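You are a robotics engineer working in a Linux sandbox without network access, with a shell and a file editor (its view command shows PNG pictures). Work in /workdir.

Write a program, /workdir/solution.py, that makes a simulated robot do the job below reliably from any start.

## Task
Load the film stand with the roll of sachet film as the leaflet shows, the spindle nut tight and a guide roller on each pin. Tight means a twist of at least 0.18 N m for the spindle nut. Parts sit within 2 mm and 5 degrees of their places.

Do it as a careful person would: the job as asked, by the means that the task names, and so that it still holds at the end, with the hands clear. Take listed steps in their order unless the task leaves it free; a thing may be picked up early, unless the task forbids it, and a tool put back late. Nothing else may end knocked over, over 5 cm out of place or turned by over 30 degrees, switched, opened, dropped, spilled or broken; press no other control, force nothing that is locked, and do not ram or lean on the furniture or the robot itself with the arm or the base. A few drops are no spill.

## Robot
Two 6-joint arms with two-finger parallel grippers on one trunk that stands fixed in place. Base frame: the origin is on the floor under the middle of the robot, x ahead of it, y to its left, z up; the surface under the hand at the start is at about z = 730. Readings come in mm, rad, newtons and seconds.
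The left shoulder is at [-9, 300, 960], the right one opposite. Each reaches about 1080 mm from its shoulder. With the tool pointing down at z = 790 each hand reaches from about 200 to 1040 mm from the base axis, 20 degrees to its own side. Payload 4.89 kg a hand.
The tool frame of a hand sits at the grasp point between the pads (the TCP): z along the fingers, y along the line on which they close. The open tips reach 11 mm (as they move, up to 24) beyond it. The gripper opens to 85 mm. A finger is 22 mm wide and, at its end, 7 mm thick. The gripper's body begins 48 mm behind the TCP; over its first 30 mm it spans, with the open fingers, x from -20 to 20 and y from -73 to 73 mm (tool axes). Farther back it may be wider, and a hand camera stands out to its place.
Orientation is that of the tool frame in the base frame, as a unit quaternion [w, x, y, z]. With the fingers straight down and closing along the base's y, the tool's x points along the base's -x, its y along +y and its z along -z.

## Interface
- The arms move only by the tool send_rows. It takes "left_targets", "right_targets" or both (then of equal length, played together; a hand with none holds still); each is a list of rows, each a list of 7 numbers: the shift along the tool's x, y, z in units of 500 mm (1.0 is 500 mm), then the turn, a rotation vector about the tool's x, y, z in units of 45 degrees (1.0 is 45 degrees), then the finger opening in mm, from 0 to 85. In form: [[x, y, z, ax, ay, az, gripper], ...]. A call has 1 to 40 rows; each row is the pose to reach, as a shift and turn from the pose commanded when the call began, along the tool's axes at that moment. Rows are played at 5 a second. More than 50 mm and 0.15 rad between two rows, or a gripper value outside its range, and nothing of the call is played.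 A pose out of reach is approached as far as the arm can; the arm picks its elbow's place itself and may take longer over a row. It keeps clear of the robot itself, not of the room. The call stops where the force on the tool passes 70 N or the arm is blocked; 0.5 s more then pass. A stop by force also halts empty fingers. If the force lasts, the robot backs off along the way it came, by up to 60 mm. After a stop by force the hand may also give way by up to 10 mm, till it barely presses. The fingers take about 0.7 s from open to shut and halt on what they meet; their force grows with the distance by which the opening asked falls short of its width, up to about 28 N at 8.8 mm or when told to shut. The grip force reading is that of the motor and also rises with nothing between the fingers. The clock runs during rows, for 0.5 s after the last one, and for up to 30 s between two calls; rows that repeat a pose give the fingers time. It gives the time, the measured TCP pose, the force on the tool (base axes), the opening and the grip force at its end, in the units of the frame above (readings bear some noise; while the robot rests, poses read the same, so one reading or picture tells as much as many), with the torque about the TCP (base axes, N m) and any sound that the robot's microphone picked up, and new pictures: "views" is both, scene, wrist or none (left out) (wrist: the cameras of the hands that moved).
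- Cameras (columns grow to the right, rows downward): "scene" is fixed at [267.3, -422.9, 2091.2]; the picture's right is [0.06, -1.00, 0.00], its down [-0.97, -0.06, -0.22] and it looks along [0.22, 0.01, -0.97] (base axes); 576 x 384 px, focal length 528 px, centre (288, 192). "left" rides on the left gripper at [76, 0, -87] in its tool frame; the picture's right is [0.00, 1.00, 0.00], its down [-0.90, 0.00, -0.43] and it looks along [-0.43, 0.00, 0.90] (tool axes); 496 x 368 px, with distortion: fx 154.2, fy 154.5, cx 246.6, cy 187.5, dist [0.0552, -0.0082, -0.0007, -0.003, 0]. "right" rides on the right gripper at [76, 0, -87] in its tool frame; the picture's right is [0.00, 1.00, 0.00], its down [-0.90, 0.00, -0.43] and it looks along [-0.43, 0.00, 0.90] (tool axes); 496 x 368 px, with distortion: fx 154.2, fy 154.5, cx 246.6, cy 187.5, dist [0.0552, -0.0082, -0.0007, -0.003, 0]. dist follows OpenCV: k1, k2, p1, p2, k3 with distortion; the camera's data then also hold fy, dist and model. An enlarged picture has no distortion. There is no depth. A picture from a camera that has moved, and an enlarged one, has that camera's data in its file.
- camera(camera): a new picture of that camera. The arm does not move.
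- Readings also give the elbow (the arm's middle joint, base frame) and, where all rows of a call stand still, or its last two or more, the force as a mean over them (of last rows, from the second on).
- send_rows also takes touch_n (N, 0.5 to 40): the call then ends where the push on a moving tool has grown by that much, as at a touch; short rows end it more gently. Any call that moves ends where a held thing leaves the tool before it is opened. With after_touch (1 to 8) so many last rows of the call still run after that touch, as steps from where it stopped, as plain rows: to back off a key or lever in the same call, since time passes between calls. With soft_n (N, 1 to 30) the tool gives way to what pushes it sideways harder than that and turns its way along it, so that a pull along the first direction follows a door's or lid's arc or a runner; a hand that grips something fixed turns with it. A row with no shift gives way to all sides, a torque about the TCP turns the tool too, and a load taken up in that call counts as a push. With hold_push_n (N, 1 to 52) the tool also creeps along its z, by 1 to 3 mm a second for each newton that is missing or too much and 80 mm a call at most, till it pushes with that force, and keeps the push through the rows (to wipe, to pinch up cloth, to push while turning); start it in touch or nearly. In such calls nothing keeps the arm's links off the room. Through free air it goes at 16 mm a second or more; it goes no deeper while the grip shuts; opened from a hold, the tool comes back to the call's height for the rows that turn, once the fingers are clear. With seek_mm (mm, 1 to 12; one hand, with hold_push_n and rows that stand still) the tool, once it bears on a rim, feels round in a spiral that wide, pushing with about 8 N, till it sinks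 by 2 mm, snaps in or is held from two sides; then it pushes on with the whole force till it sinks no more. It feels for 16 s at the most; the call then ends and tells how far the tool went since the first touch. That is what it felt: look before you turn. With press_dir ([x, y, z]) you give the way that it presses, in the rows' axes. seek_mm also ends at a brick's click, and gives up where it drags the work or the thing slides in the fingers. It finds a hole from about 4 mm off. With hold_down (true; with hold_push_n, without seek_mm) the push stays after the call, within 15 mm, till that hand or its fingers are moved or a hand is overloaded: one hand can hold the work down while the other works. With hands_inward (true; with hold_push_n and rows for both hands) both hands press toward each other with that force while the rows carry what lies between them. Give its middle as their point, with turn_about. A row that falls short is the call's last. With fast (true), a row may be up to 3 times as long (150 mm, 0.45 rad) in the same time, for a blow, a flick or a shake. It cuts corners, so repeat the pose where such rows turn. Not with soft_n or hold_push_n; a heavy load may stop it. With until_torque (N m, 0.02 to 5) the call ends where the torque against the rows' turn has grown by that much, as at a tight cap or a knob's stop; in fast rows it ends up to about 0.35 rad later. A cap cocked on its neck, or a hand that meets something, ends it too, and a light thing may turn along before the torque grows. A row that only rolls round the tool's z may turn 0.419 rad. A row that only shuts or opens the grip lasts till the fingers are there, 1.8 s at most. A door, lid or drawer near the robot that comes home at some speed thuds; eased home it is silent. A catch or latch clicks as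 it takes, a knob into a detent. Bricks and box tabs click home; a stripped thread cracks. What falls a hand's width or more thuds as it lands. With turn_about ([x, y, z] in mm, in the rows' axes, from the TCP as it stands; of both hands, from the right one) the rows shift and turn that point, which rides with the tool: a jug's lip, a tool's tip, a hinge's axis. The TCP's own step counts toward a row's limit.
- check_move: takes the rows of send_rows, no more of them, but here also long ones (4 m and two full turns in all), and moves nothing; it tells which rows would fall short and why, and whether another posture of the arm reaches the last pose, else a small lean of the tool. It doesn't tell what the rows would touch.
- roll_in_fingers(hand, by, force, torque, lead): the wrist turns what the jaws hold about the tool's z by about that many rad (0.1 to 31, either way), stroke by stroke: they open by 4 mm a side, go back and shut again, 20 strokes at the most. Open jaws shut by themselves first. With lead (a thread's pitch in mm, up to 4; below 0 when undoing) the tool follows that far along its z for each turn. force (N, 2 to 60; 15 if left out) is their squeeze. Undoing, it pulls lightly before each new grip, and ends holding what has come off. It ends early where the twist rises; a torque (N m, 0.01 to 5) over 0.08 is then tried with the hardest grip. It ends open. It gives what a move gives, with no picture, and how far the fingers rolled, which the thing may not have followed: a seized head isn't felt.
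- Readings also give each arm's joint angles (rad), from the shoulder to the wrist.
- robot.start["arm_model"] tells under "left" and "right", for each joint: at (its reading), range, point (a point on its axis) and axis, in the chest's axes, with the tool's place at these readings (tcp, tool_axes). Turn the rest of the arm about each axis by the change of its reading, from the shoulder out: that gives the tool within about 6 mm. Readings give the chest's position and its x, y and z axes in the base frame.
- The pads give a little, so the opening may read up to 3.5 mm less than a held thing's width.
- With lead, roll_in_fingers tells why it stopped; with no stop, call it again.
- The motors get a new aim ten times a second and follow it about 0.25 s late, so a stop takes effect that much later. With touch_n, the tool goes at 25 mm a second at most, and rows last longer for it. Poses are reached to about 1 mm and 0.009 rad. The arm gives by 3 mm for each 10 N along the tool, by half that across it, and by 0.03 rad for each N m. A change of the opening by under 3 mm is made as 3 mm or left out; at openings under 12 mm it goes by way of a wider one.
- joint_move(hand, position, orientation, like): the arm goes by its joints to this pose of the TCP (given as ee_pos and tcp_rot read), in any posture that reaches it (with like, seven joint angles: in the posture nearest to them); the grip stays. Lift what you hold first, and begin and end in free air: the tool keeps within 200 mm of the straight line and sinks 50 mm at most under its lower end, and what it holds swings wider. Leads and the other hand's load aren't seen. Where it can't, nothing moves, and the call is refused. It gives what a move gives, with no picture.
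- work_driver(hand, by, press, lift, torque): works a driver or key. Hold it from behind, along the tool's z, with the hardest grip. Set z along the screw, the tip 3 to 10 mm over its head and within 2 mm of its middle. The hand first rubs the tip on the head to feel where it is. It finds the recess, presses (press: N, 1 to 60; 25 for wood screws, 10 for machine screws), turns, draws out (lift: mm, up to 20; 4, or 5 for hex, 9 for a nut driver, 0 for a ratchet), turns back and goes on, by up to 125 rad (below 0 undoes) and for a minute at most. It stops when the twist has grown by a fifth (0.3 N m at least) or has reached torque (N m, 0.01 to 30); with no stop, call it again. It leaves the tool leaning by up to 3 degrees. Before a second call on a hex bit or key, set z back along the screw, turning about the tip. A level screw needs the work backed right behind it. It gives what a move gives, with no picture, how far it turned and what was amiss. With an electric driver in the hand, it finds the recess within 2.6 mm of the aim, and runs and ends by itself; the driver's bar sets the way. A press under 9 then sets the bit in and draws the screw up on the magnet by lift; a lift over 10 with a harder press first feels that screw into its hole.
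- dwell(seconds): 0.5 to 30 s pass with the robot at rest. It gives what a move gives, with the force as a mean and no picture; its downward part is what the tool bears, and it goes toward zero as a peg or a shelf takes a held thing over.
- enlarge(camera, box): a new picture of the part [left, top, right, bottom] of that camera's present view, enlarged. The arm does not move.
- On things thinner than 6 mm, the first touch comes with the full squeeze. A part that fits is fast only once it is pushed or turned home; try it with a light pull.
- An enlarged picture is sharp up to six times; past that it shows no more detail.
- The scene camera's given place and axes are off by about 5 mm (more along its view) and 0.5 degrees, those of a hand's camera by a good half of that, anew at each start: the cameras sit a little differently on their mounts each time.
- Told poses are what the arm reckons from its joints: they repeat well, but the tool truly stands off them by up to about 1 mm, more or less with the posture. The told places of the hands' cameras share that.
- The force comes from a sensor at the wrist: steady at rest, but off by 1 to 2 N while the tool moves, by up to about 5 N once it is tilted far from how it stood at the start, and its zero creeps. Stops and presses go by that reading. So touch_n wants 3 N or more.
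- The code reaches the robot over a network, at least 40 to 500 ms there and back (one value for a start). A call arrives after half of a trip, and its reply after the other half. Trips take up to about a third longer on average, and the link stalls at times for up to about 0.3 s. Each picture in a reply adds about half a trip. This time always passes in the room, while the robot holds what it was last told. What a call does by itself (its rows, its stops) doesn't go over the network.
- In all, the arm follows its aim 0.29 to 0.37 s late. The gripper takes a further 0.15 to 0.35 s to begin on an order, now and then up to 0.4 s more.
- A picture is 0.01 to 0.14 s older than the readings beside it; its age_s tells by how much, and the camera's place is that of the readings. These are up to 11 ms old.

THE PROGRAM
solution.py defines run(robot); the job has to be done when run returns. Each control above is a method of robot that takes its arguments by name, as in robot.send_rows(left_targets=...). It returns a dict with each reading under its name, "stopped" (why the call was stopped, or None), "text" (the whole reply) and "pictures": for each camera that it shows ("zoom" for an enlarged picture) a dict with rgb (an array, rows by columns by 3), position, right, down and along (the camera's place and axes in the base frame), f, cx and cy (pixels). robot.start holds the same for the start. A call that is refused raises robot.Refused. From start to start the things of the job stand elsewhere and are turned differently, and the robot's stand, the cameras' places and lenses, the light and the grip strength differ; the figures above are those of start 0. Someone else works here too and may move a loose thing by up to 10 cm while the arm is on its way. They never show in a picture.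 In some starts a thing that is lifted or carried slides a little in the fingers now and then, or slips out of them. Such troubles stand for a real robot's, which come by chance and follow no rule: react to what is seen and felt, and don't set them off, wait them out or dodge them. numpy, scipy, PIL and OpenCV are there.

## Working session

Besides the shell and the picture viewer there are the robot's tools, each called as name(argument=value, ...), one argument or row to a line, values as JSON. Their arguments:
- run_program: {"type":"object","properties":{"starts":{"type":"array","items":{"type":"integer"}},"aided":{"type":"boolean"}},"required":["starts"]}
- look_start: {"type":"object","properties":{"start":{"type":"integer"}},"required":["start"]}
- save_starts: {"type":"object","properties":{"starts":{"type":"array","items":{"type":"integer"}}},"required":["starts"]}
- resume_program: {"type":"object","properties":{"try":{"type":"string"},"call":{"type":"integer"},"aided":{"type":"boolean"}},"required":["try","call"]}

Start 0 reads:
t: 0.0
left_ee_pos: [559.6, -23.3, 1053.5]
left_tcp_rot: [-0.001, 0.001, 1.0, 0.0]
left_wrist_force: [0.0, 0.0, 0.0]
left_moment: [0.0, 0.0, 0.0]
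left_finger_gap: 85.3
left_grip_force: 0.1
left_joint angles: [0.524, 0.403, 0.0, 1.311, 1.712, 1.571, 0.522]
left_elbow: [200.8, 331.0, 1351.0]
right_ee_pos: [418.2, -454.5, 1077.2]
right_tcp_rot: [0.0, 0.002, 1.0, 0.0]
right_wrist_force: [0.0, 0.0, 0.0]
right_moment: [0.0, 0.0, 0.0]
right_finger_gap: 85.3
right_grip_force: 0.0
right_joint angles: [-0.476, -0.377, 0.0, 2.039, 1.663, 1.571, -0.475]
right_elbow: [-75.8, -342.0, 1354.9]
chest position: [-0.0, 0.0, 959.8]
chest axes: [[1.0, 0.0, 0.0], [0.0, 1.0, 0.0], [0.0, 0.0, 1.0]]
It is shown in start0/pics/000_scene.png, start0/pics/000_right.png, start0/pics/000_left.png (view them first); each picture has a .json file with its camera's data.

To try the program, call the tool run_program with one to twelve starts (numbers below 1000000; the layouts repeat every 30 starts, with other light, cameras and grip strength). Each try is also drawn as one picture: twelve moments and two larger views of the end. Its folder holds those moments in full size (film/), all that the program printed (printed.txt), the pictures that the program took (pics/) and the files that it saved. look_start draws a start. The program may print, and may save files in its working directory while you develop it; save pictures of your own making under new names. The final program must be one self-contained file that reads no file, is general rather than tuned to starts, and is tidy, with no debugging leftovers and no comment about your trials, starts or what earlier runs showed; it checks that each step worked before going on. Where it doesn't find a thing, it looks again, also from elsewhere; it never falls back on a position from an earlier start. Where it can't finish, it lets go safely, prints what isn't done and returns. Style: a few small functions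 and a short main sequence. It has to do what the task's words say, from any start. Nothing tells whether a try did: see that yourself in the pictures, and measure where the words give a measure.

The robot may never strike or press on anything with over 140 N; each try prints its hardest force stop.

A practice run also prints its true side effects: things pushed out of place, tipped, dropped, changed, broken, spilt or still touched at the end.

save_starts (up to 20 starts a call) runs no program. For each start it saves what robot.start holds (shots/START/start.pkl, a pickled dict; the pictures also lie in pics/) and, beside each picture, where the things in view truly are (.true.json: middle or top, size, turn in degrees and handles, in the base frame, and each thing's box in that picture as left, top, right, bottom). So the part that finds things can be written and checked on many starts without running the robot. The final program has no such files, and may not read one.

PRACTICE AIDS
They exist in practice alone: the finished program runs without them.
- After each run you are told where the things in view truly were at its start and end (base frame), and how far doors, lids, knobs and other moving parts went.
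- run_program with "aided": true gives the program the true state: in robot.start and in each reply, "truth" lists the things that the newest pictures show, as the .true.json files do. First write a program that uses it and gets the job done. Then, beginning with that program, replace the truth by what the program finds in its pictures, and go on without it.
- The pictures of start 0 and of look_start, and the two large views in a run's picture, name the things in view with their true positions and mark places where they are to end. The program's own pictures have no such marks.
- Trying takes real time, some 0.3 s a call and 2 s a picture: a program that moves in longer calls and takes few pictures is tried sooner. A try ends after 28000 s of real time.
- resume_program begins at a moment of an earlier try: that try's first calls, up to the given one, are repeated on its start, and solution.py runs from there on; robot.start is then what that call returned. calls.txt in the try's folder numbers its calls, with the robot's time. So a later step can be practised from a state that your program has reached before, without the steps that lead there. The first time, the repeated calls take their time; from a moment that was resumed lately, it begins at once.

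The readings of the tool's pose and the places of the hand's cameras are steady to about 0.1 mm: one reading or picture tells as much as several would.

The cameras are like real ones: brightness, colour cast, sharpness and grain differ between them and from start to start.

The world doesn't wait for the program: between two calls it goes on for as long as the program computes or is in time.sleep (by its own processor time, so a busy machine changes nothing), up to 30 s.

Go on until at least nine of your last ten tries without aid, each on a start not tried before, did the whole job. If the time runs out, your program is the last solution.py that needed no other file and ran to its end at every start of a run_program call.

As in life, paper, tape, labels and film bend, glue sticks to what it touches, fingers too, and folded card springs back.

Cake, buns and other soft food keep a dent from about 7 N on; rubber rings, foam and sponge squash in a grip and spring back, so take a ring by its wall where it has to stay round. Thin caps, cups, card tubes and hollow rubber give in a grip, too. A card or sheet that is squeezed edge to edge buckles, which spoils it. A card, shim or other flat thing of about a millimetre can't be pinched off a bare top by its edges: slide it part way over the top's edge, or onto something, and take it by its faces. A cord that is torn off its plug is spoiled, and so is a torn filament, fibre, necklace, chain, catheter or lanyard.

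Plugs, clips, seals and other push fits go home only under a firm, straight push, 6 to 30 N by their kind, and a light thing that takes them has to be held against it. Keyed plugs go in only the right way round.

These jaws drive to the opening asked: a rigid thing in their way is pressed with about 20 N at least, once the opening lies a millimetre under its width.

```bash
cd /workdir; ls -laR . | head -50; cat start0/pics/*.json; nproc; python3 -V
```

```text
.:
total 16
drwxr-xr-x  4 agent agent 4096 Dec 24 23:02 .
drwxr-xr-x 22 root  root  4096 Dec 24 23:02 ..
drwxr-xr-x  2 agent agent 4096 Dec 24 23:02 pics
drwxr-xr-x  3 agent agent 4096 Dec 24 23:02 start0

./pics:
total 8
drwxr-xr-x 2 agent agent 4096 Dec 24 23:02 .
drwxr-xr-x 4 agent agent 4096 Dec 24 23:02 ..

./start0:
total 12
drwxr-xr-x 3 agent agent 4096 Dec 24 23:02 .
drwxr-xr-x 4 agent agent 4096 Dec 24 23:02 ..
drwxr-xr-x 2 agent agent 4096 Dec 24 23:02 pics

./start0/pics:
total 736
drwxr-xr-x 2 agent agent   4096 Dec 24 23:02 .
drwxr-xr-x 3 agent agent   4096 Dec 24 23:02 ..
-rw-r--r-- 1 agent agent    271 Jan  1  1970 000_left.json
-rw-r--r-- 1 agent agent 208766 Jan  1  1970 000_left.png
-rw-r--r-- 1 agent agent    274 Jan  1  1970 000_right.json
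-rw-r--r-- 1 agent agent 250770 Jan  1  1970 000_right.png
-rw-r--r-- 1 agent agent    194 Jan  1  1970 000_scene.json
-rw-r--r-- 1 agent agent 268061 Jan  1  1970 000_scene.png
{"position": [483.5, -23.5, 1140.9], "right": [0.0021, 1.0, 0.0013], "down": [0.9033, -0.0024, 0.4291], "along": [0.4291, 0.0003, -0.9033], "f": 154.2, "cx": 246.6, "cy": 187.5, "fy": 154.5, "dist": [0.0552, -0.0082, -0.0007, -0.003, 0], "model": "radial", "age_s": 0.04}{"position": [341.9, -454.1, 1165.3], "right": [0.0031, 1.0, 0.0006], "down": [0.9026, -0.0031, 0.4304], "along": [0.4304, -0.0008, -0.9026], "f": 154.2, "cx": 246.6, "cy": 187.5, "fy": 154.5, "dist": [0.0552, -0.0082, -0.0007, -0.003, 0], "model": "radial", "age_s": 0.043}{"position": [267.3, -422.9, 2091.2], "right": [0.0631, -0.998, 0.0], "down": [-0.9731, -0.0616, -0.2221], "along": [0.2216, 0.014, -0.975], "f": 527.5, "cx": 288.0, "cy": 192.0, "age_s": 0.103}2
Python 3.13.15
```

View /workdir/start0/pics/000_scene.png

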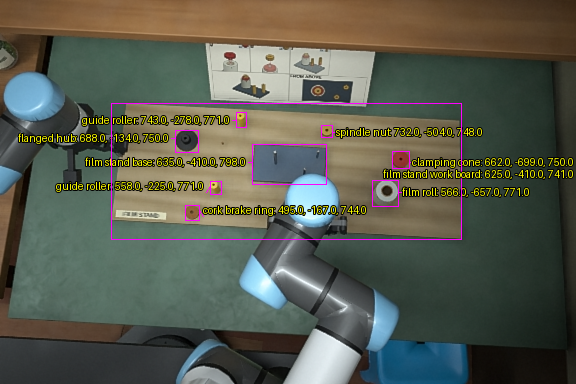

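View /workdir/start0/pics/000_right.png

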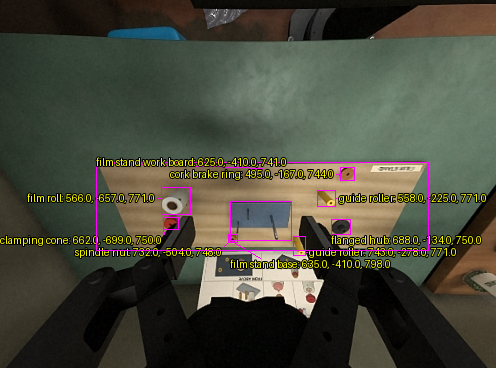

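View /workdir/start0/pics/000_left.png

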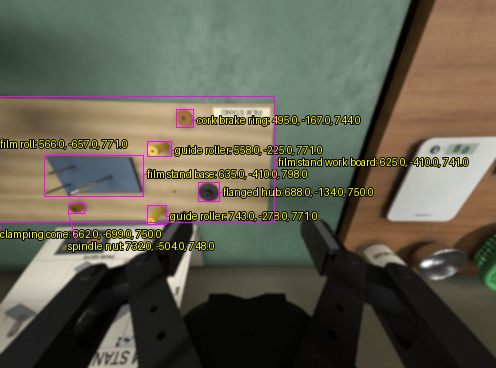

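save_starts(
  starts=[0,1,2,3,4,5,6,7,8,9,10,11,12,13,14,15,16,17,18,19],
)

```text
shots/0: start.pkl, pics/000_scene.true.json, pics/000_right.true.json, pics/000_left.true.json
shots/1: start.pkl, pics/000_scene.true.json, pics/000_right.true.json, pics/000_left.true.json
shots/2: start.pkl, pics/000_scene.true.json, pics/000_right.true.json, pics/000_left.true.json
shots/3: start.pkl, pics/000_scene.true.json, pics/000_right.true.json, pics/000_left.true.json
shots/4: start.pkl, pics/000_scene.true.json, pics/000_right.true.json, pics/000_left.true.json
shots/5: start.pkl, pics/000_scene.true.json, pics/000_right.true.json, pics/000_left.true.json
shots/6: start.pkl, pics/000_scene.true.json, pics/000_right.true.json, pics/000_left.true.json
shots/7: start.pkl, pics/000_scene.true.json, pics/000_right.true.json, pics/000_left.true.json
shots/8: start.pkl, pics/000_scene.true.json, pics/000_right.true.json, pics/000_left.true.json
shots/9: start.pkl, pics/000_scene.true.json, pics/000_right.true.json, pics/000_left.true.json
shots/10: start.pkl, pics/000_scene.true.json, pics/000_right.true.json, pics/000_left.true.json
shots/11: start.pkl, pics/000_scene.true.json, pics/000_right.true.json, pics/000_left.true.json
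shots/12: start.pkl, pics/000_scene.true.json, pics/000_right.true.json, pics/000_left.true.json
shots/13: start.pkl, pics/000_scene.true.json, pics/000_right.true.json, pics/000_left.true.json
shots/14: start.pkl, pics/000_scene.true.json, pics/000_right.true.json, pics/000_left.true.json
shots/15: start.pkl, pics/000_scene.true.json, pics/000_right.true.json, pics/000_left.true.json
shots/16: start.pkl, pics/000_scene.true.json, pics/000_right.true.json, pics/000_left.true.json
shots/17: start.pkl, pics/000_scene.true.json, pics/000_right.true.json, pics/000_left.true.json
shots/18: start.pkl, pics/000_scene.true.json, pics/000_right.true.json, pics/000_left.true.json
shots/19: start.pkl, pics/000_scene.true.json, pics/000_right.true.json, pics/000_left.true.json
```

look_start(
  start=1,
)

```text
t: 0.0
left_ee_pos: [466.5, -85.2, 1061.6]
left_tcp_rot: [0.0, 0.0, 1.0, 0.0]
left_wrist_force: [0.0, 0.0, 0.0]
left_moment: [0.0, 0.0, 0.0]
left_finger_gap: 85.0
left_grip_force: 0.1
left_joint angles: [0.686, 0.351, 0.0, 1.361, 1.712, 1.571, 0.686]
left_elbow: [169.0, 321.8, 1359.1]
right_ee_pos: [396.4, -550.8, 1001.5]
right_tcp_rot: [0.0, -0.001, 1.0, -0.001]
right_wrist_force: [0.0, 0.0, 0.0]
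right_moment: [0.0, 0.0, 0.0]
right_finger_gap: 85.0
right_grip_force: 0.1
right_joint angles: [-0.75, -0.332, 0.0, 2.21, 1.88, 1.573, -0.752]
right_elbow: [-37.0, -320.1, 1362.0]
chest position: [-0.0, 0.0, 959.9]
chest axes: [[1.0, 0.0, 0.0], [0.0, 1.0, 0.0], [0.0, 0.0, 1.0]]
pictures: runs/002_start1/pics/000_scene.png, runs/002_start1/pics/000_right.png, runs/002_start1/pics/000_left.png
```

```bash
cd /workdir; ls shots/0 shots/0/pics; cat shots/0/pics/000_scene.true.json; python3 -c "
import pickle
d=pickle.load(open('shots/0/start.pkl','rb'))
for k,v in d.items():
    if k=='pictures':
        for c,p in v.items(): print(c,{a:(b if a!='rgb' else b.shape) for a,b in p.items()})
    else: print(k,':',v)
"
```

```text
shots/0:
pics
start.pkl

shots/0/pics:
000_left.json
000_left.png
000_left.true.json
000_right.json
000_right.png
000_right.true.json
000_scene.json
000_scene.png
000_scene.true.json
{"time_s": 0.0, "things": [{"name": "cork brake ring", "centre": [495.0, -167.0, 744.0], "size": [36.0, 36.0, 8.0], "yaw": 96.0, "tilt": 0, "foot_top_z": [740.0, 748.0], "box": [185, 205, 199, 220]}, {"name": "flanged hub", "centre": [688.0, -134.0, 750.0], "size": [60.0, 60.0, 21.0], "yaw": -106.0, "tilt": 0, "foot_top_z": [740.0, 761.0], "box": [175, 130, 198, 152]}, {"name": "film roll", "centre": [566.0, -657.0, 771.0], "size": [54.0, 54.0, 62.0], "yaw": 176.0, "tilt": 0, "foot_top_z": [740.0, 802.0], "box": [372, 180, 398, 206]}, {"name": "clamping cone", "centre": [662.0, -699.0, 750.0], "size": [44.0, 44.0, 21.0], "yaw": 70.0, "tilt": 0, "foot_top_z": [740.0, 761.0], "box": [392, 151, 409, 168]}, {"name": "guide roller", "centre": [743.0, -278.0, 771.0], "size": [20.0, 20.0, 62.0], "yaw": 5.0, "tilt": 0, "foot_top_z": [740.0, 802.0], "box": [236, 112, 246, 127]}, {"name":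 "guide roller", "centre": [558.0, -225.0, 771.0], "size": [20.0, 20.0, 62.0], "yaw": -74.0, "tilt": 0, "foot_top_z": [740.0, 802.0], "box": [210, 181, 221, 194]}, {"name": "spindle nut", "centre": [732.0, -504.0, 748.0], "size": [28.0, 28.0, 16.0], "yaw": -53.0, "tilt": 0, "foot_top_z": [740.0, 756.0], "box": [321, 125, 332, 137]}, {"name": "film stand base", "centre": [635.0, -410.0, 798.0], "size": [190.0, 100.0, 116.0], "yaw": -90.0, "tilt": 0, "foot_top_z": [740.0, 856.0], "box": [252, 144, 326, 184]}, {"name": "film stand work board", "centre": [625.0, -410.0, 741.0], "size": [900.0, 320.0, 22.0], "yaw": -90.0, "tilt": 0, "foot_top_z": [730.0, 752.0], "box": [111, 103, 461, 239]}]}stopped : None
text : t: 0.0
left_ee_pos: [559.6, -23.3, 1053.5]
left_tcp_rot: [-0.001, 0.001, 1.0, 0.0]
left_wrist_force: [0.0, 0.0, 0.0]
left_moment: [0.0, 0.0, 0.0]
left_finger_gap: 85.3
left_grip_force: 0.1
left_joint angles: [0.524, 0.403, 0.0, 1.311, 1.712, 1.571, 0.522]
left_elbow: [200.8, 331.0, 1351.0]
right_ee_pos: [418.2, -454.5, 1077.2]
right_tcp_rot: [0.0, 0.002, 1.0, 0.0]
right_wrist_force: [0.0, 0.0, 0.0]
right_moment: [0.0, 0.0, 0.0]
right_finger_gap: 85.3
right_grip_force: 0.0
right_joint angles: [-0.476, -0.377, 0.0, 2.039, 1.663, 1.571, -0.475]
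right_elbow: [-75.8, -342.0, 1354.9]
chest position: [-0.0, 0.0, 959.8]
chest axes: [[1.0, 0.0, 0.0], [0.0, 1.0, 0.0], [0.0, 0.0, 1.0]]
t : 0.0
left_ee_pos : [559.6, -23.3, 1053.5]
left_tcp_rot : [-0.001, 0.001, 1.0, 0.0]
left_wrist_force : [0.0, 0.0, 0.0]
left_moment : [0.0, 0.0, 0.0]
left_finger_gap : 85.3
left_grip_force : 0.1
left_joint angles : [0.524, 0.403, 0.0, 1.311, 1.712, 1.571, 0.522]
left_elbow : [200.8, 331.0, 1351.0]
right_ee_pos : [418.2, -454.5, 1077.2]
right_tcp_rot : [0.0, 0.002, 1.0, 0.0]
right_wrist_force : [0.0, 0.0, 0.0]
right_moment : [0.0, 0.0, 0.0]
right_finger_gap : 85.3
right_grip_force : 0.0
right_joint angles : [-0.476, -0.377, 0.0, 2.039, 1.663, 1.571, -0.475]
right_elbow : [-75.8, -342.0, 1354.9]
chest position : [-0.0, 0.0, 959.8]
chest axes : [[1.0, 0.0, 0.0], [0.0, 1.0, 0.0], [0.0, 0.0, 1.0]]
scene {'position': array([ 267.3, -422.9, 2091.2]), 'right': array([ 0.0631, -0.998 ,  0.    ]), 'down': array([-0.9731, -0.0616, -0.2221]), 'along': array([ 0.2216,  0.014 , -0.975 ]), 'f': 527.5, 'cx': 288.0, 'cy': 192.0, 'age_s': 0.103, 'rgb': (384, 576, 3)}
right {'position': array([ 341.9, -454.1, 1165.3]), 'right': array([3.1e-03, 1.0e+00, 6.0e-04]), 'down': array([ 0.9026, -0.0031,  0.4304]), 'along': array([ 4.304e-01, -8.000e-04, -9.026e-01]), 'f': 154.2, 'cx': 246.6, 'cy': 187.5, 'fy': 154.5, 'dist': array([ 0.0552, -0.0082, -0.0007, -0.003 ,  0.    ]), 'model': 'radial', 'age_s': 0.043, 'rgb': (368, 496, 3)}
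left {'position': array([ 483.5,  -23.5, 1140.9]), 'right': array([0.0021, 1.    , 0.0013]), 'down': array([ 0.9033, -0.0024,  0.4291]), 'along': array([ 4.291e-01,  3.000e-04, -9.033e-01]), 'f': 154.2, 'cx': 246.6, 'cy': 187.5, 'fy': 154.5, 'dist': array([ 0.0552, -0.0082, -0.0007, -0.003 ,  0.    ]), 'model': 'radial', 'age_s': 0.04, 'rgb': (368, 496, 3)}
arm_model : {'left': {'at': [0.5236, 0.40247, 0.0, 1.31004, 1.71182, 1.57062, 0.52168], 'range': [[-2.96706, 2.96706], [-1.65806, 1.95477], [0.0, 0.0], [0.03491, 2.86234], [-1.15192, 4.76475], [-2.96706, 2.96706], [-3.05433, 3.05433]], 'point': [[60.0, 420.0, 0.0], [-9.0, 300.5, 0.0], [-9.0, 300.5, 0.0], [200.7, 330.7, 391.0], [536.7, 136.6, 335.6], [473.2, 26.6, 335.6], [559.7, -23.3, 235.5]], 'axis': [[0.0, 0.0, -1.0], [0.5001, 0.866, 0.0], [0.0, 0.0, 0.0], [0.5001, 0.866, 0.0], [-0.5001, -0.866, 0.0], [0.866, -0.5001, -0.0009], [0.0009, -0.0003, 1.0]], 'slides': [False, False, False, False, False, False, False], 'tcp': [559.6, -23.3, 93.5], 'tool_axes': [[-1.0, 0.0021, 0.0009], [0.0021, 1.0, 0.0003], [-0.0009, 0.0003, -1.0]]}, 'right': {'at': [-0.47735, -0.37699, 0.0, 2.03942, 1.66312, 1.57097, -0.47456], 'range': [[-2.96706, 2.96706], [-1.65806, 1.95477], [0.0, 0.0], [0.03491, 2.86234], [-1.15192, 4.76475], [-2.96706, 2.96706], [-3.05433, 3.05433]], 'point': [[60.0, -420.0, 0.0], [123.4, -297.4, 0.0], [123.4, -297.4, 0.0], [-75.8, -341.9, 395.2], [271.0, -521.2, 359.3], [329.3, -408.4, 359.3], [418.2, -454.4, 259.4]], 'axis': [[0.0, 0.0, 1.0], [0.4594, 0.8882, 0.0], [0.0, 0.0, 0.0], [0.4594, 0.8882, 0.0], [-0.4594, -0.8882, 0.0], [-0.8882, 0.4594, -0.0007], [0.0006, -0.0005, -1.0]], 'slides': [False, False, False, False, False, False, False], 'tcp': [418.3, -454.5, 117.3], 'tool_axes': [[-1.0, 0.0029, -0.0006], [0.0029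, 1.0, -0.0005], [0.0006, -0.0005, -1.0]]}}
```

save_starts(
  starts=[20,21,22,23,24,25,26,27,28,29],
)

```text
shots/20: start.pkl, pics/000_scene.true.json, pics/000_right.true.json, pics/000_left.true.json
shots/21: start.pkl, pics/000_scene.true.json, pics/000_right.true.json, pics/000_left.true.json
shots/22: start.pkl, pics/000_scene.true.json, pics/000_right.true.json, pics/000_left.true.json
shots/23: start.pkl, pics/000_scene.true.json, pics/000_right.true.json, pics/000_left.true.json
shots/24: start.pkl, pics/000_scene.true.json, pics/000_right.true.json, pics/000_left.true.json
shots/25: start.pkl, pics/000_scene.true.json, pics/000_right.true.json, pics/000_left.true.json
shots/26: start.pkl, pics/000_scene.true.json, pics/000_right.true.json, pics/000_left.true.json
shots/27: start.pkl, pics/000_scene.true.json, pics/000_right.true.json, pics/000_left.true.json
shots/28: start.pkl, pics/000_scene.true.json, pics/000_right.true.json, pics/000_left.true.json
shots/29: start.pkl, pics/000_scene.true.json, pics/000_right.true.json, pics/000_left.true.json
```

View /workdir/runs/002_start1/pics/000_scene.png

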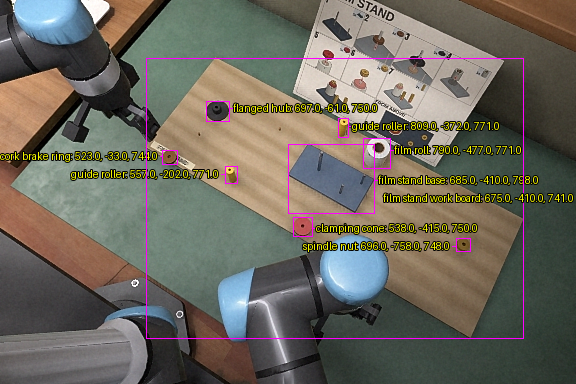

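```bash
cd /workdir; mkdir -p dev; cat > dev/ov.py <<'E'
import pickle, json, numpy as np
from PIL import Image, ImageDraw
for s in range(30):
    d=pickle.load(open(f'shots/{s}/start.pkl','rb'))
    T={}
    th=[]
    for c in ['scene','left','right']:
        for t in json.load(open(f'shots/{s}/pics/000_{c}.true.json'))['things']:
            k=(t['name'],tuple(t['centre']))
            if k not in T: T[k]=t
    print(s,'cam',d['scene']['position'],d['scene']['f'],'L',d['left_ee_pos'],'R',d['right_ee_pos'], 'chest',d['chest position'])
    print('   ',' | '.join(f"{t['name'].split()[-1]} {t['centre'][0]:.0f},{t['centre'][1]:.0f},{t['centre'][2]:.0f}"+(f" y{t['yaw']:.0f} {t['size']}" if 'stand' in t['name'] else '')+(f" TILT{t['tilt']}" if t['tilt'] else '') for t in T.values()))
for k in range(3):
    im=Image.new('RGB',(576*3,384*4))
    for i in range(12):
        s=k*12+i
        if s>=30: break
        d=pickle.load(open(f'shots/{s}/start.pkl','rb'))
        a=Image.fromarray(d['scene']['rgb']); ImageDraw.Draw(a).text((5,5),str(s),fill=(255,255,0))
        im.paste(a,(576*(i%3),384*(i//3)))
    im.save(f'dev/ov{k}.png')
E
python3 dev/ov.py
```

```text
Traceback (most recent call last):
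  File "/workdir/dev/ov.py", line 11, in <module>
    print(s,'cam',d['scene']['position'],d['scene']['f'],'L',d['left_ee_pos'],'R',d['right_ee_pos'], 'chest',d['chest position'])
                  ~^^^^^^^^^
KeyError: 'scene'
```

```bash
cd /workdir; sed -i "s/d\['scene'\]/d['pictures']['scene']/g" dev/ov.py; python3 dev/ov.py
```

```text
0 cam [ 267.3 -422.9 2091.2] 527.5 L [559.6, -23.3, 1053.5] R [418.2, -454.5, 1077.2] chest [-0.0, 0.0, 959.8]
    ring 495,-167,744 | hub 688,-134,750 | roll 566,-657,771 | cone 662,-699,750 | roller 743,-278,771 | roller 558,-225,771 | nut 732,-504,748 | base 635,-410,798 y-90 [190.0, 100.0, 116.0] | board 625,-410,741 y-90 [900.0, 320.0, 22.0]
1 cam [ 280.1 -534.4 1776.7] 446.1 L [466.5, -85.2, 1061.6] R [396.4, -550.8, 1001.5] chest [-0.0, 0.0, 959.9]
    ring 523,-33,744 | hub 697,-61,750 | roll 790,-477,771 | cone 538,-415,750 | roller 809,-372,771 | roller 557,-202,771 | nut 696,-758,748 | base 685,-410,798 y-90 [190.0, 100.0, 116.0] | board 675,-410,741 y-90 [900.0, 320.0, 22.0]
2 cam [ 264.9 -315.6 1766.6] 506.3 L [559.5, -26.4, 1074.6] R [456.3, -572.3, 992.9] chest [-0.0, -0.1, 960.2]
    ring 536,-36,744 | hub 660,-198,750 | roll 522,-438,771 | cone 737,-511,750 | roller 639,-128,771 | roller 502,-148,771 | nut 544,-372,748 | base 635,-460,798 y-90 [190.0, 100.0, 116.0] | board 625,-460,741 y-90 [900.0, 320.0, 22.0]
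3 cam [ 262.2 -238.7 1746.6] 509.4 L [466.0, -87.1, 1010.6] R [427.0, -601.1, 1065.3] chest [-0.1, -0.0, 959.9]
    ring 604,-546,744 | hub 658,-33,750 | roll 485,-629,771 | cone 543,-455,750 | roller 761,-325,771 | roller 417,-244,740 TILT90 | nut 480,-443,748 | base 635,-410,798 y-90 [190.0, 100.0, 116.0] | board 625,-410,741 y-90 [900.0, 320.0, 22.0]
4 cam [  45.8 -623.9 2154.6] 527.5 L [469.2, -67.2, 1090.9] R [164.0, -804.2, 1082.9] chest [-0.1, -0.0, 960.1]
    ring 572,-37,744 | hub 611,-206,750 | roll 527,-457,771 | cone 561,-785,750 | roller 756,-491,771 | roller 537,-172,771 | nut 677,-791,748
5 cam [ 372.1 -575.2 1750.6] 410.2 L [465.7, -87.8, 1019.3] R [390.3, -510.7, 1060.5] chest [0.0, -0.0, 960.1]
    ring 528,-121,744 | hub 709,-97,750 | roll 672,-577,771 | cone 717,-715,750 | roller 790,-245,771 | roller 561,-179,771 | nut 578,-618,748 | base 685,-410,798 y-90 [190.0, 100.0, 116.0] | board 675,-410,741 y-90 [900.0, 320.0, 22.0]
6 cam [ 476.2 -542.9 1801.2] 413.5 L [468.2, -73.6, 1022.5] R [480.6, -538.7, 1036.8] chest [-0.1, -0.0, 960.0]
    ring 581,-30,744 | hub 782,-42,750 | roll 582,-374,771 | cone 716,-739,750 | roller 756,-207,771 | roller 641,-12,771 | nut 751,-673,748 | base 735,-410,798 y-90 [190.0, 100.0, 116.0] | board 725,-410,741 y-90 [900.0, 320.0, 22.0]
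7 cam [ 373.1 -178.3 1778. ] 379.0 L [560.3, -6.7, 1038.9] R [436.7, -492.7, 1038.1] chest [-0.0, 0.2, 960.0]
    ring 543,57,744 | hub 746,-275,750 | roll 554,-572,771 | cone 480,-550,750 | roller 753,-98,771 | roller 505,-252,771 | nut 707,-637,748 | base 635,-360,798 y-90 [190.0, 100.0, 116.0] | board 625,-360,741 y-90 [900.0, 320.0, 22.0]
8 cam [ 185.9 -593.2 2102.9] 527.5 L [560.6, -3.4, 1052.9] R [313.5, -785.7, 1011.1] chest [-0.1, -0.0, 960.0]
    ring 457,-396,741 TILT24 | hub 600,-150,750 | roll 535,-362,771 | cone 583,-759,750 | roller 742,-161,771 | roller 569,-17,771 | nut 493,-606,748
9 cam [ 351.8 -172.6 1744.3] 399.6 L [560.1, -15.6, 994.8] R [523.4, -568.3, 1048.6] chest [-0.0, 0.0, 960.1]
    ring 543,-257,744 | hub 753,-362,750 | roll 532,-499,771 | cone 641,-647,750 | roller 657,-36,771 | roller 432,-223,740 TILT90 | nut 523,-658,748 | base 635,-410,798 y-90 [190.0, 100.0, 116.0] | board 625,-410,741 y-90 [900.0, 320.0, 22.0]
10 cam [ 340.   -44.  1719.6] 462.1 L [598.3, -84.0, 990.2] R [366.4, -471.2, 1036.7] chest [-0.0, 0.1, 960.0]
    ring 475,-373,744 | hub 608,-53,750 | roll 651,-594,771 | cone 505,-643,750 | roller 696,-256,771 | roller 477,-273,771 | nut 582,-620,748 | base 635,-410,798 y-90 [190.0, 100.0, 116.0] | board 625,-410,741 y-90 [900.0, 320.0, 22.0]
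11 cam [ 608.2 -375.5 1795.9] 466.5 L [560.0, 2.2, 984.4] R [554.5, -509.2, 1009.0] chest [0.1, -0.0, 960.1]
    ring 790,-189,744 | hub 919,-182,750 | roll 733,-398,771 | cone 934,-740,750 | roller 873,-83,771 | roller 808,-246,771 | nut 764,-470,748 | base 885,-460,798 y-90 [190.0, 100.0, 116.0] | board 875,-460,741 y-90 [900.0, 320.0, 22.0]
12 cam [ 349.   134.7 1633.7] 341.5 L [558.5, -44.8, 987.7] R [545.1, -587.2, 989.0] chest [-0.1, -0.1, 960.1]
    ring 562,3,744 | hub 674,-264,750 | roll 802,-647,771 | cone 592,-665,750 | roller 769,-405,771 | roller 532,-276,771 | nut 583,-317,748 | base 685,-410,798 y-90 [190.0, 100.0, 116.0] | board 675,-410,741 y-90 [900.0, 320.0, 22.0]
13 cam [ 409.  -409.2 1750.7] 499.2 L [469.4, -69.7, 1077.3] R [436.1, -575.6, 1038.3] chest [0.0, 0.0, 960.0]
    ring 488,-144,744 | hub 673,-163,750 | roll 655,-645,771 | cone 517,-648,750 | roller 737,-430,771 | roller 491,-27,771 | nut 741,-526,748 | base 635,-410,798 y-90 [190.0, 100.0, 116.0] | board 625,-410,741 y-90 [900.0, 320.0, 22.0]
14 cam [ 278.3 -227.1 1732.4] 433.5 L [559.6, -31.7, 1030.8] R [369.2, -570.1, 1038.2] chest [0.1, -0.1, 960.1]
    ring 583,-70,744 | hub 632,15,750 | roll 590,-668,771 | cone 452,-327,740 | roller 746,-236,771 | roller 471,-43,771 | nut 710,-539,748 | base 635,-360,798 y-90 [190.0, 100.0, 116.0] | board 625,-360,741 y-90 [900.0, 320.0, 22.0]
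15 cam [ 189.2 -515.4 2109. ] 527.5 L [466.9, -83.6, 1020.9] R [468.5, -619.8, 1044.1] chest [0.1, -0.0, 960.0]
    ring 521,-71,744 | hub 698,-109,750 | roll 515,-761,771 | cone 754,-645,750 | roller 727,-488,771 | roller 489,-367,771 | nut 490,-431,748 | base 635,-460,798 y-90 [190.0, 100.0, 116.0] | board 625,-460,741 y-90 [900.0, 320.0, 22.0]
16 cam [ 325.3 -384.5 1778.3] 367.5 L [559.7, -32.0, 1062.8] R [356.8, -497.5, 1015.1] chest [-0.1, 0.1, 960.0]
    ring 469,-152,744 | hub 662,-144,750 | roll 499,-520,771 | cone 666,-667,750 | roller 733,-181,771 | roller 533,-30,771 | nut 529,-747,748 | base 635,-460,798 y-90 [190.0, 100.0, 116.0] | board 625,-460,741 y-90 [900.0, 320.0, 22.0]
17 cam [ 158.4 -382.4 2065.2] 527.5 L [559.6, -33.8, 1073.3] R [425.2, -473.1, 1083.2] chest [0.1, -0.0, 959.8]
    ring 507,-327,744 | hub 653,-61,750 | roll 491,-545,771 | cone 545,-656,750 | roller 733,-318,771 | roller 552,-99,771 | nut 718,-433,748 | base 635,-360,798 y-90 [190.0, 100.0, 116.0] | board 625,-360,741 y-90 [900.0, 320.0, 22.0]
18 cam [ 238.2 -171.1 1731.1] 466.0 L [560.7, -2.5, 1068.8] R [348.4, -483.4, 1073.0] chest [0.2, -0.0, 959.8]
    ring 460,-460,742 TILT28 | hub 722,-112,750 | roll 544,-735,771 | cone 543,-390,750 | roller 761,-181,771 | roller 490,-7,771 | nut 599,-550,748 | base 635,-410,798 y-90 [190.0, 100.0, 116.0] | board 625,-410,741 y-90 [900.0, 320.0, 22.0]
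19 cam [ 175.6  -85.7 2057.2] 527.5 L [561.2, -10.3, 1071.5] R [420.7, -500.9, 1073.3] chest [-0.1, 0.1, 960.1]
    ring 477,-178,744 | hub 726,-242,750 | roll 468,-541,771 | cone 591,-575,750 | roller 736,-128,771 | roller 543,-115,771 | nut 730,-619,748 | base 635,-410,798 y-90 [190.0, 100.0, 116.0] | board 625,-410,741 y-90 [900.0, 320.0, 22.0]
20 cam [ 323.5 -457.3 1764.5] 421.2 L [467.7, -77.9, 1002.4] R [451.9, -505.8, 990.5] chest [0.2, -0.1, 960.0]
    ring 615,26,744 | hub 622,-208,750 | roll 508,-464,771 | cone 661,-687,750 | roller 746,-368,771 | roller 543,-92,771 | nut 723,-509,748 | base 635,-410,798 y-90 [190.0, 100.0, 116.0] | board 625,-410,741 y-90 [900.0, 320.0, 22.0]
21 cam [ 381.2 -403.4 1734.2] 527.5 L [557.6, -55.2, 1060.7] R [475.0, -571.6, 1020.2] chest [-0.0, -0.0, 959.9]
    ring 558,-113,744 | hub 644,-172,750 | roll 701,-625,771 | cone 667,-701,750 | roller 728,-381,771 | roller 528,-317,771 | nut 630,-635,748 | base 635,-410,798 y-90 [190.0, 100.0, 116.0] | board 625,-410,741 y-90 [900.0, 320.0, 22.0]
22 cam [ 320.3 -435.1 1727.6] 355.2 L [554.8, -80.9, 1035.3] R [337.8, -508.5, 1045.0] chest [-0.0, -0.0, 960.0]
    ring 553,-413,744 | hub 745,-253,750 | roll 537,-591,771 | cone 752,-555,750 | roller 693,-16,771 | roller 557,-223,771 | nut 456,-464,742 TILT42 | base 635,-360,798 y-90 [190.0, 100.0, 116.0] | board 625,-360,741 y-90 [900.0, 320.0, 22.0]
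23 cam [ 263.1 -399.2 1730.3] 496.3 L [556.2, -69.3, 1038.8] R [485.7, -587.3, 1087.8] chest [0.1, 0.1, 960.1]
    ring 486,23,744 | hub 737,-110,750 | roll 535,-352,771 | cone 728,-537,750 | roller 771,-294,771 | roller 520,-269,771 | nut 625,-525,748 | base 635,-360,798 y-90 [190.0, 100.0, 116.0] | board 625,-360,741 y-90 [900.0, 320.0, 22.0]
24 cam [ 398.7 -305.1 1794.4] 420.2 L [471.9, -54.6, 1006.9] R [383.6, -534.7, 1015.0] chest [0.1, 0.0, 959.9]
    ring 617,-120,744 | hub 702,-29,750 | roll 733,-719,771 | cone 671,-553,750 | roller 771,-379,771 | roller 624,-4,771 | nut 554,-274,748 | base 685,-410,798 y-90 [190.0, 100.0, 116.0] | board 675,-410,741 y-90 [900.0, 320.0, 22.0]
25 cam [ 309.3 -276.6 1762. ] 527.5 L [471.0, -54.9, 992.8] R [303.6, -776.4, 1081.5] chest [-0.0, -0.1, 960.0]Traceback (most recent call last):
  File "/workdir/dev/ov.py", line 12, in <module>
    print('   ',' | '.join(f"{t['name'].split()[-1]} {t['centre'][0]:.0f},{t['centre'][1]:.0f},{t['centre'][2]:.0f}"+(f" y{t['yaw']:.0f} {t['size']}" if 'stand' in t['name'] else '')+(f" TILT{t['tilt']}" if t['tilt'] else '') for t in T.values()))
                ~~~~~~~~~~^^^^^^^^^^^^^^^^^^^^^^^^^^^^^^^^^^^^^^^^^^^^^^^^^^^^^^^^^^^^^^^^^^^^^^^^^^^^^^^^^^^^^^^^^^^^^^^^^^^^^^^^^^^^^^^^^^^^^^^^^^^^^^^^^^^^^^^^^^^^^^^^^^^^^^^^^^^^^^^^^^^^^^^^^^^^^^^^^^^^^^^^^^^^^^^^^^^^^^^^^^^^^^^^^^^^^^^^^^^^
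  File "/workdir/dev/ov.py", line 12, in <genexpr>
    print('   ',' | '.join(f"{t['name'].split()[-1]} {t['centre'][0]:.0f},{t['centre'][1]:.0f},{t['centre'][2]:.0f}"+(f" y{t['yaw']:.0f} {t['size']}" if 'stand' in t['name'] else '')+(f" TILT{t['tilt']}" if t['tilt'] else '') for t in T.values()))
                                                                                                                                                                                                               ~^^^^^^^^
KeyError: 'tilt'
```

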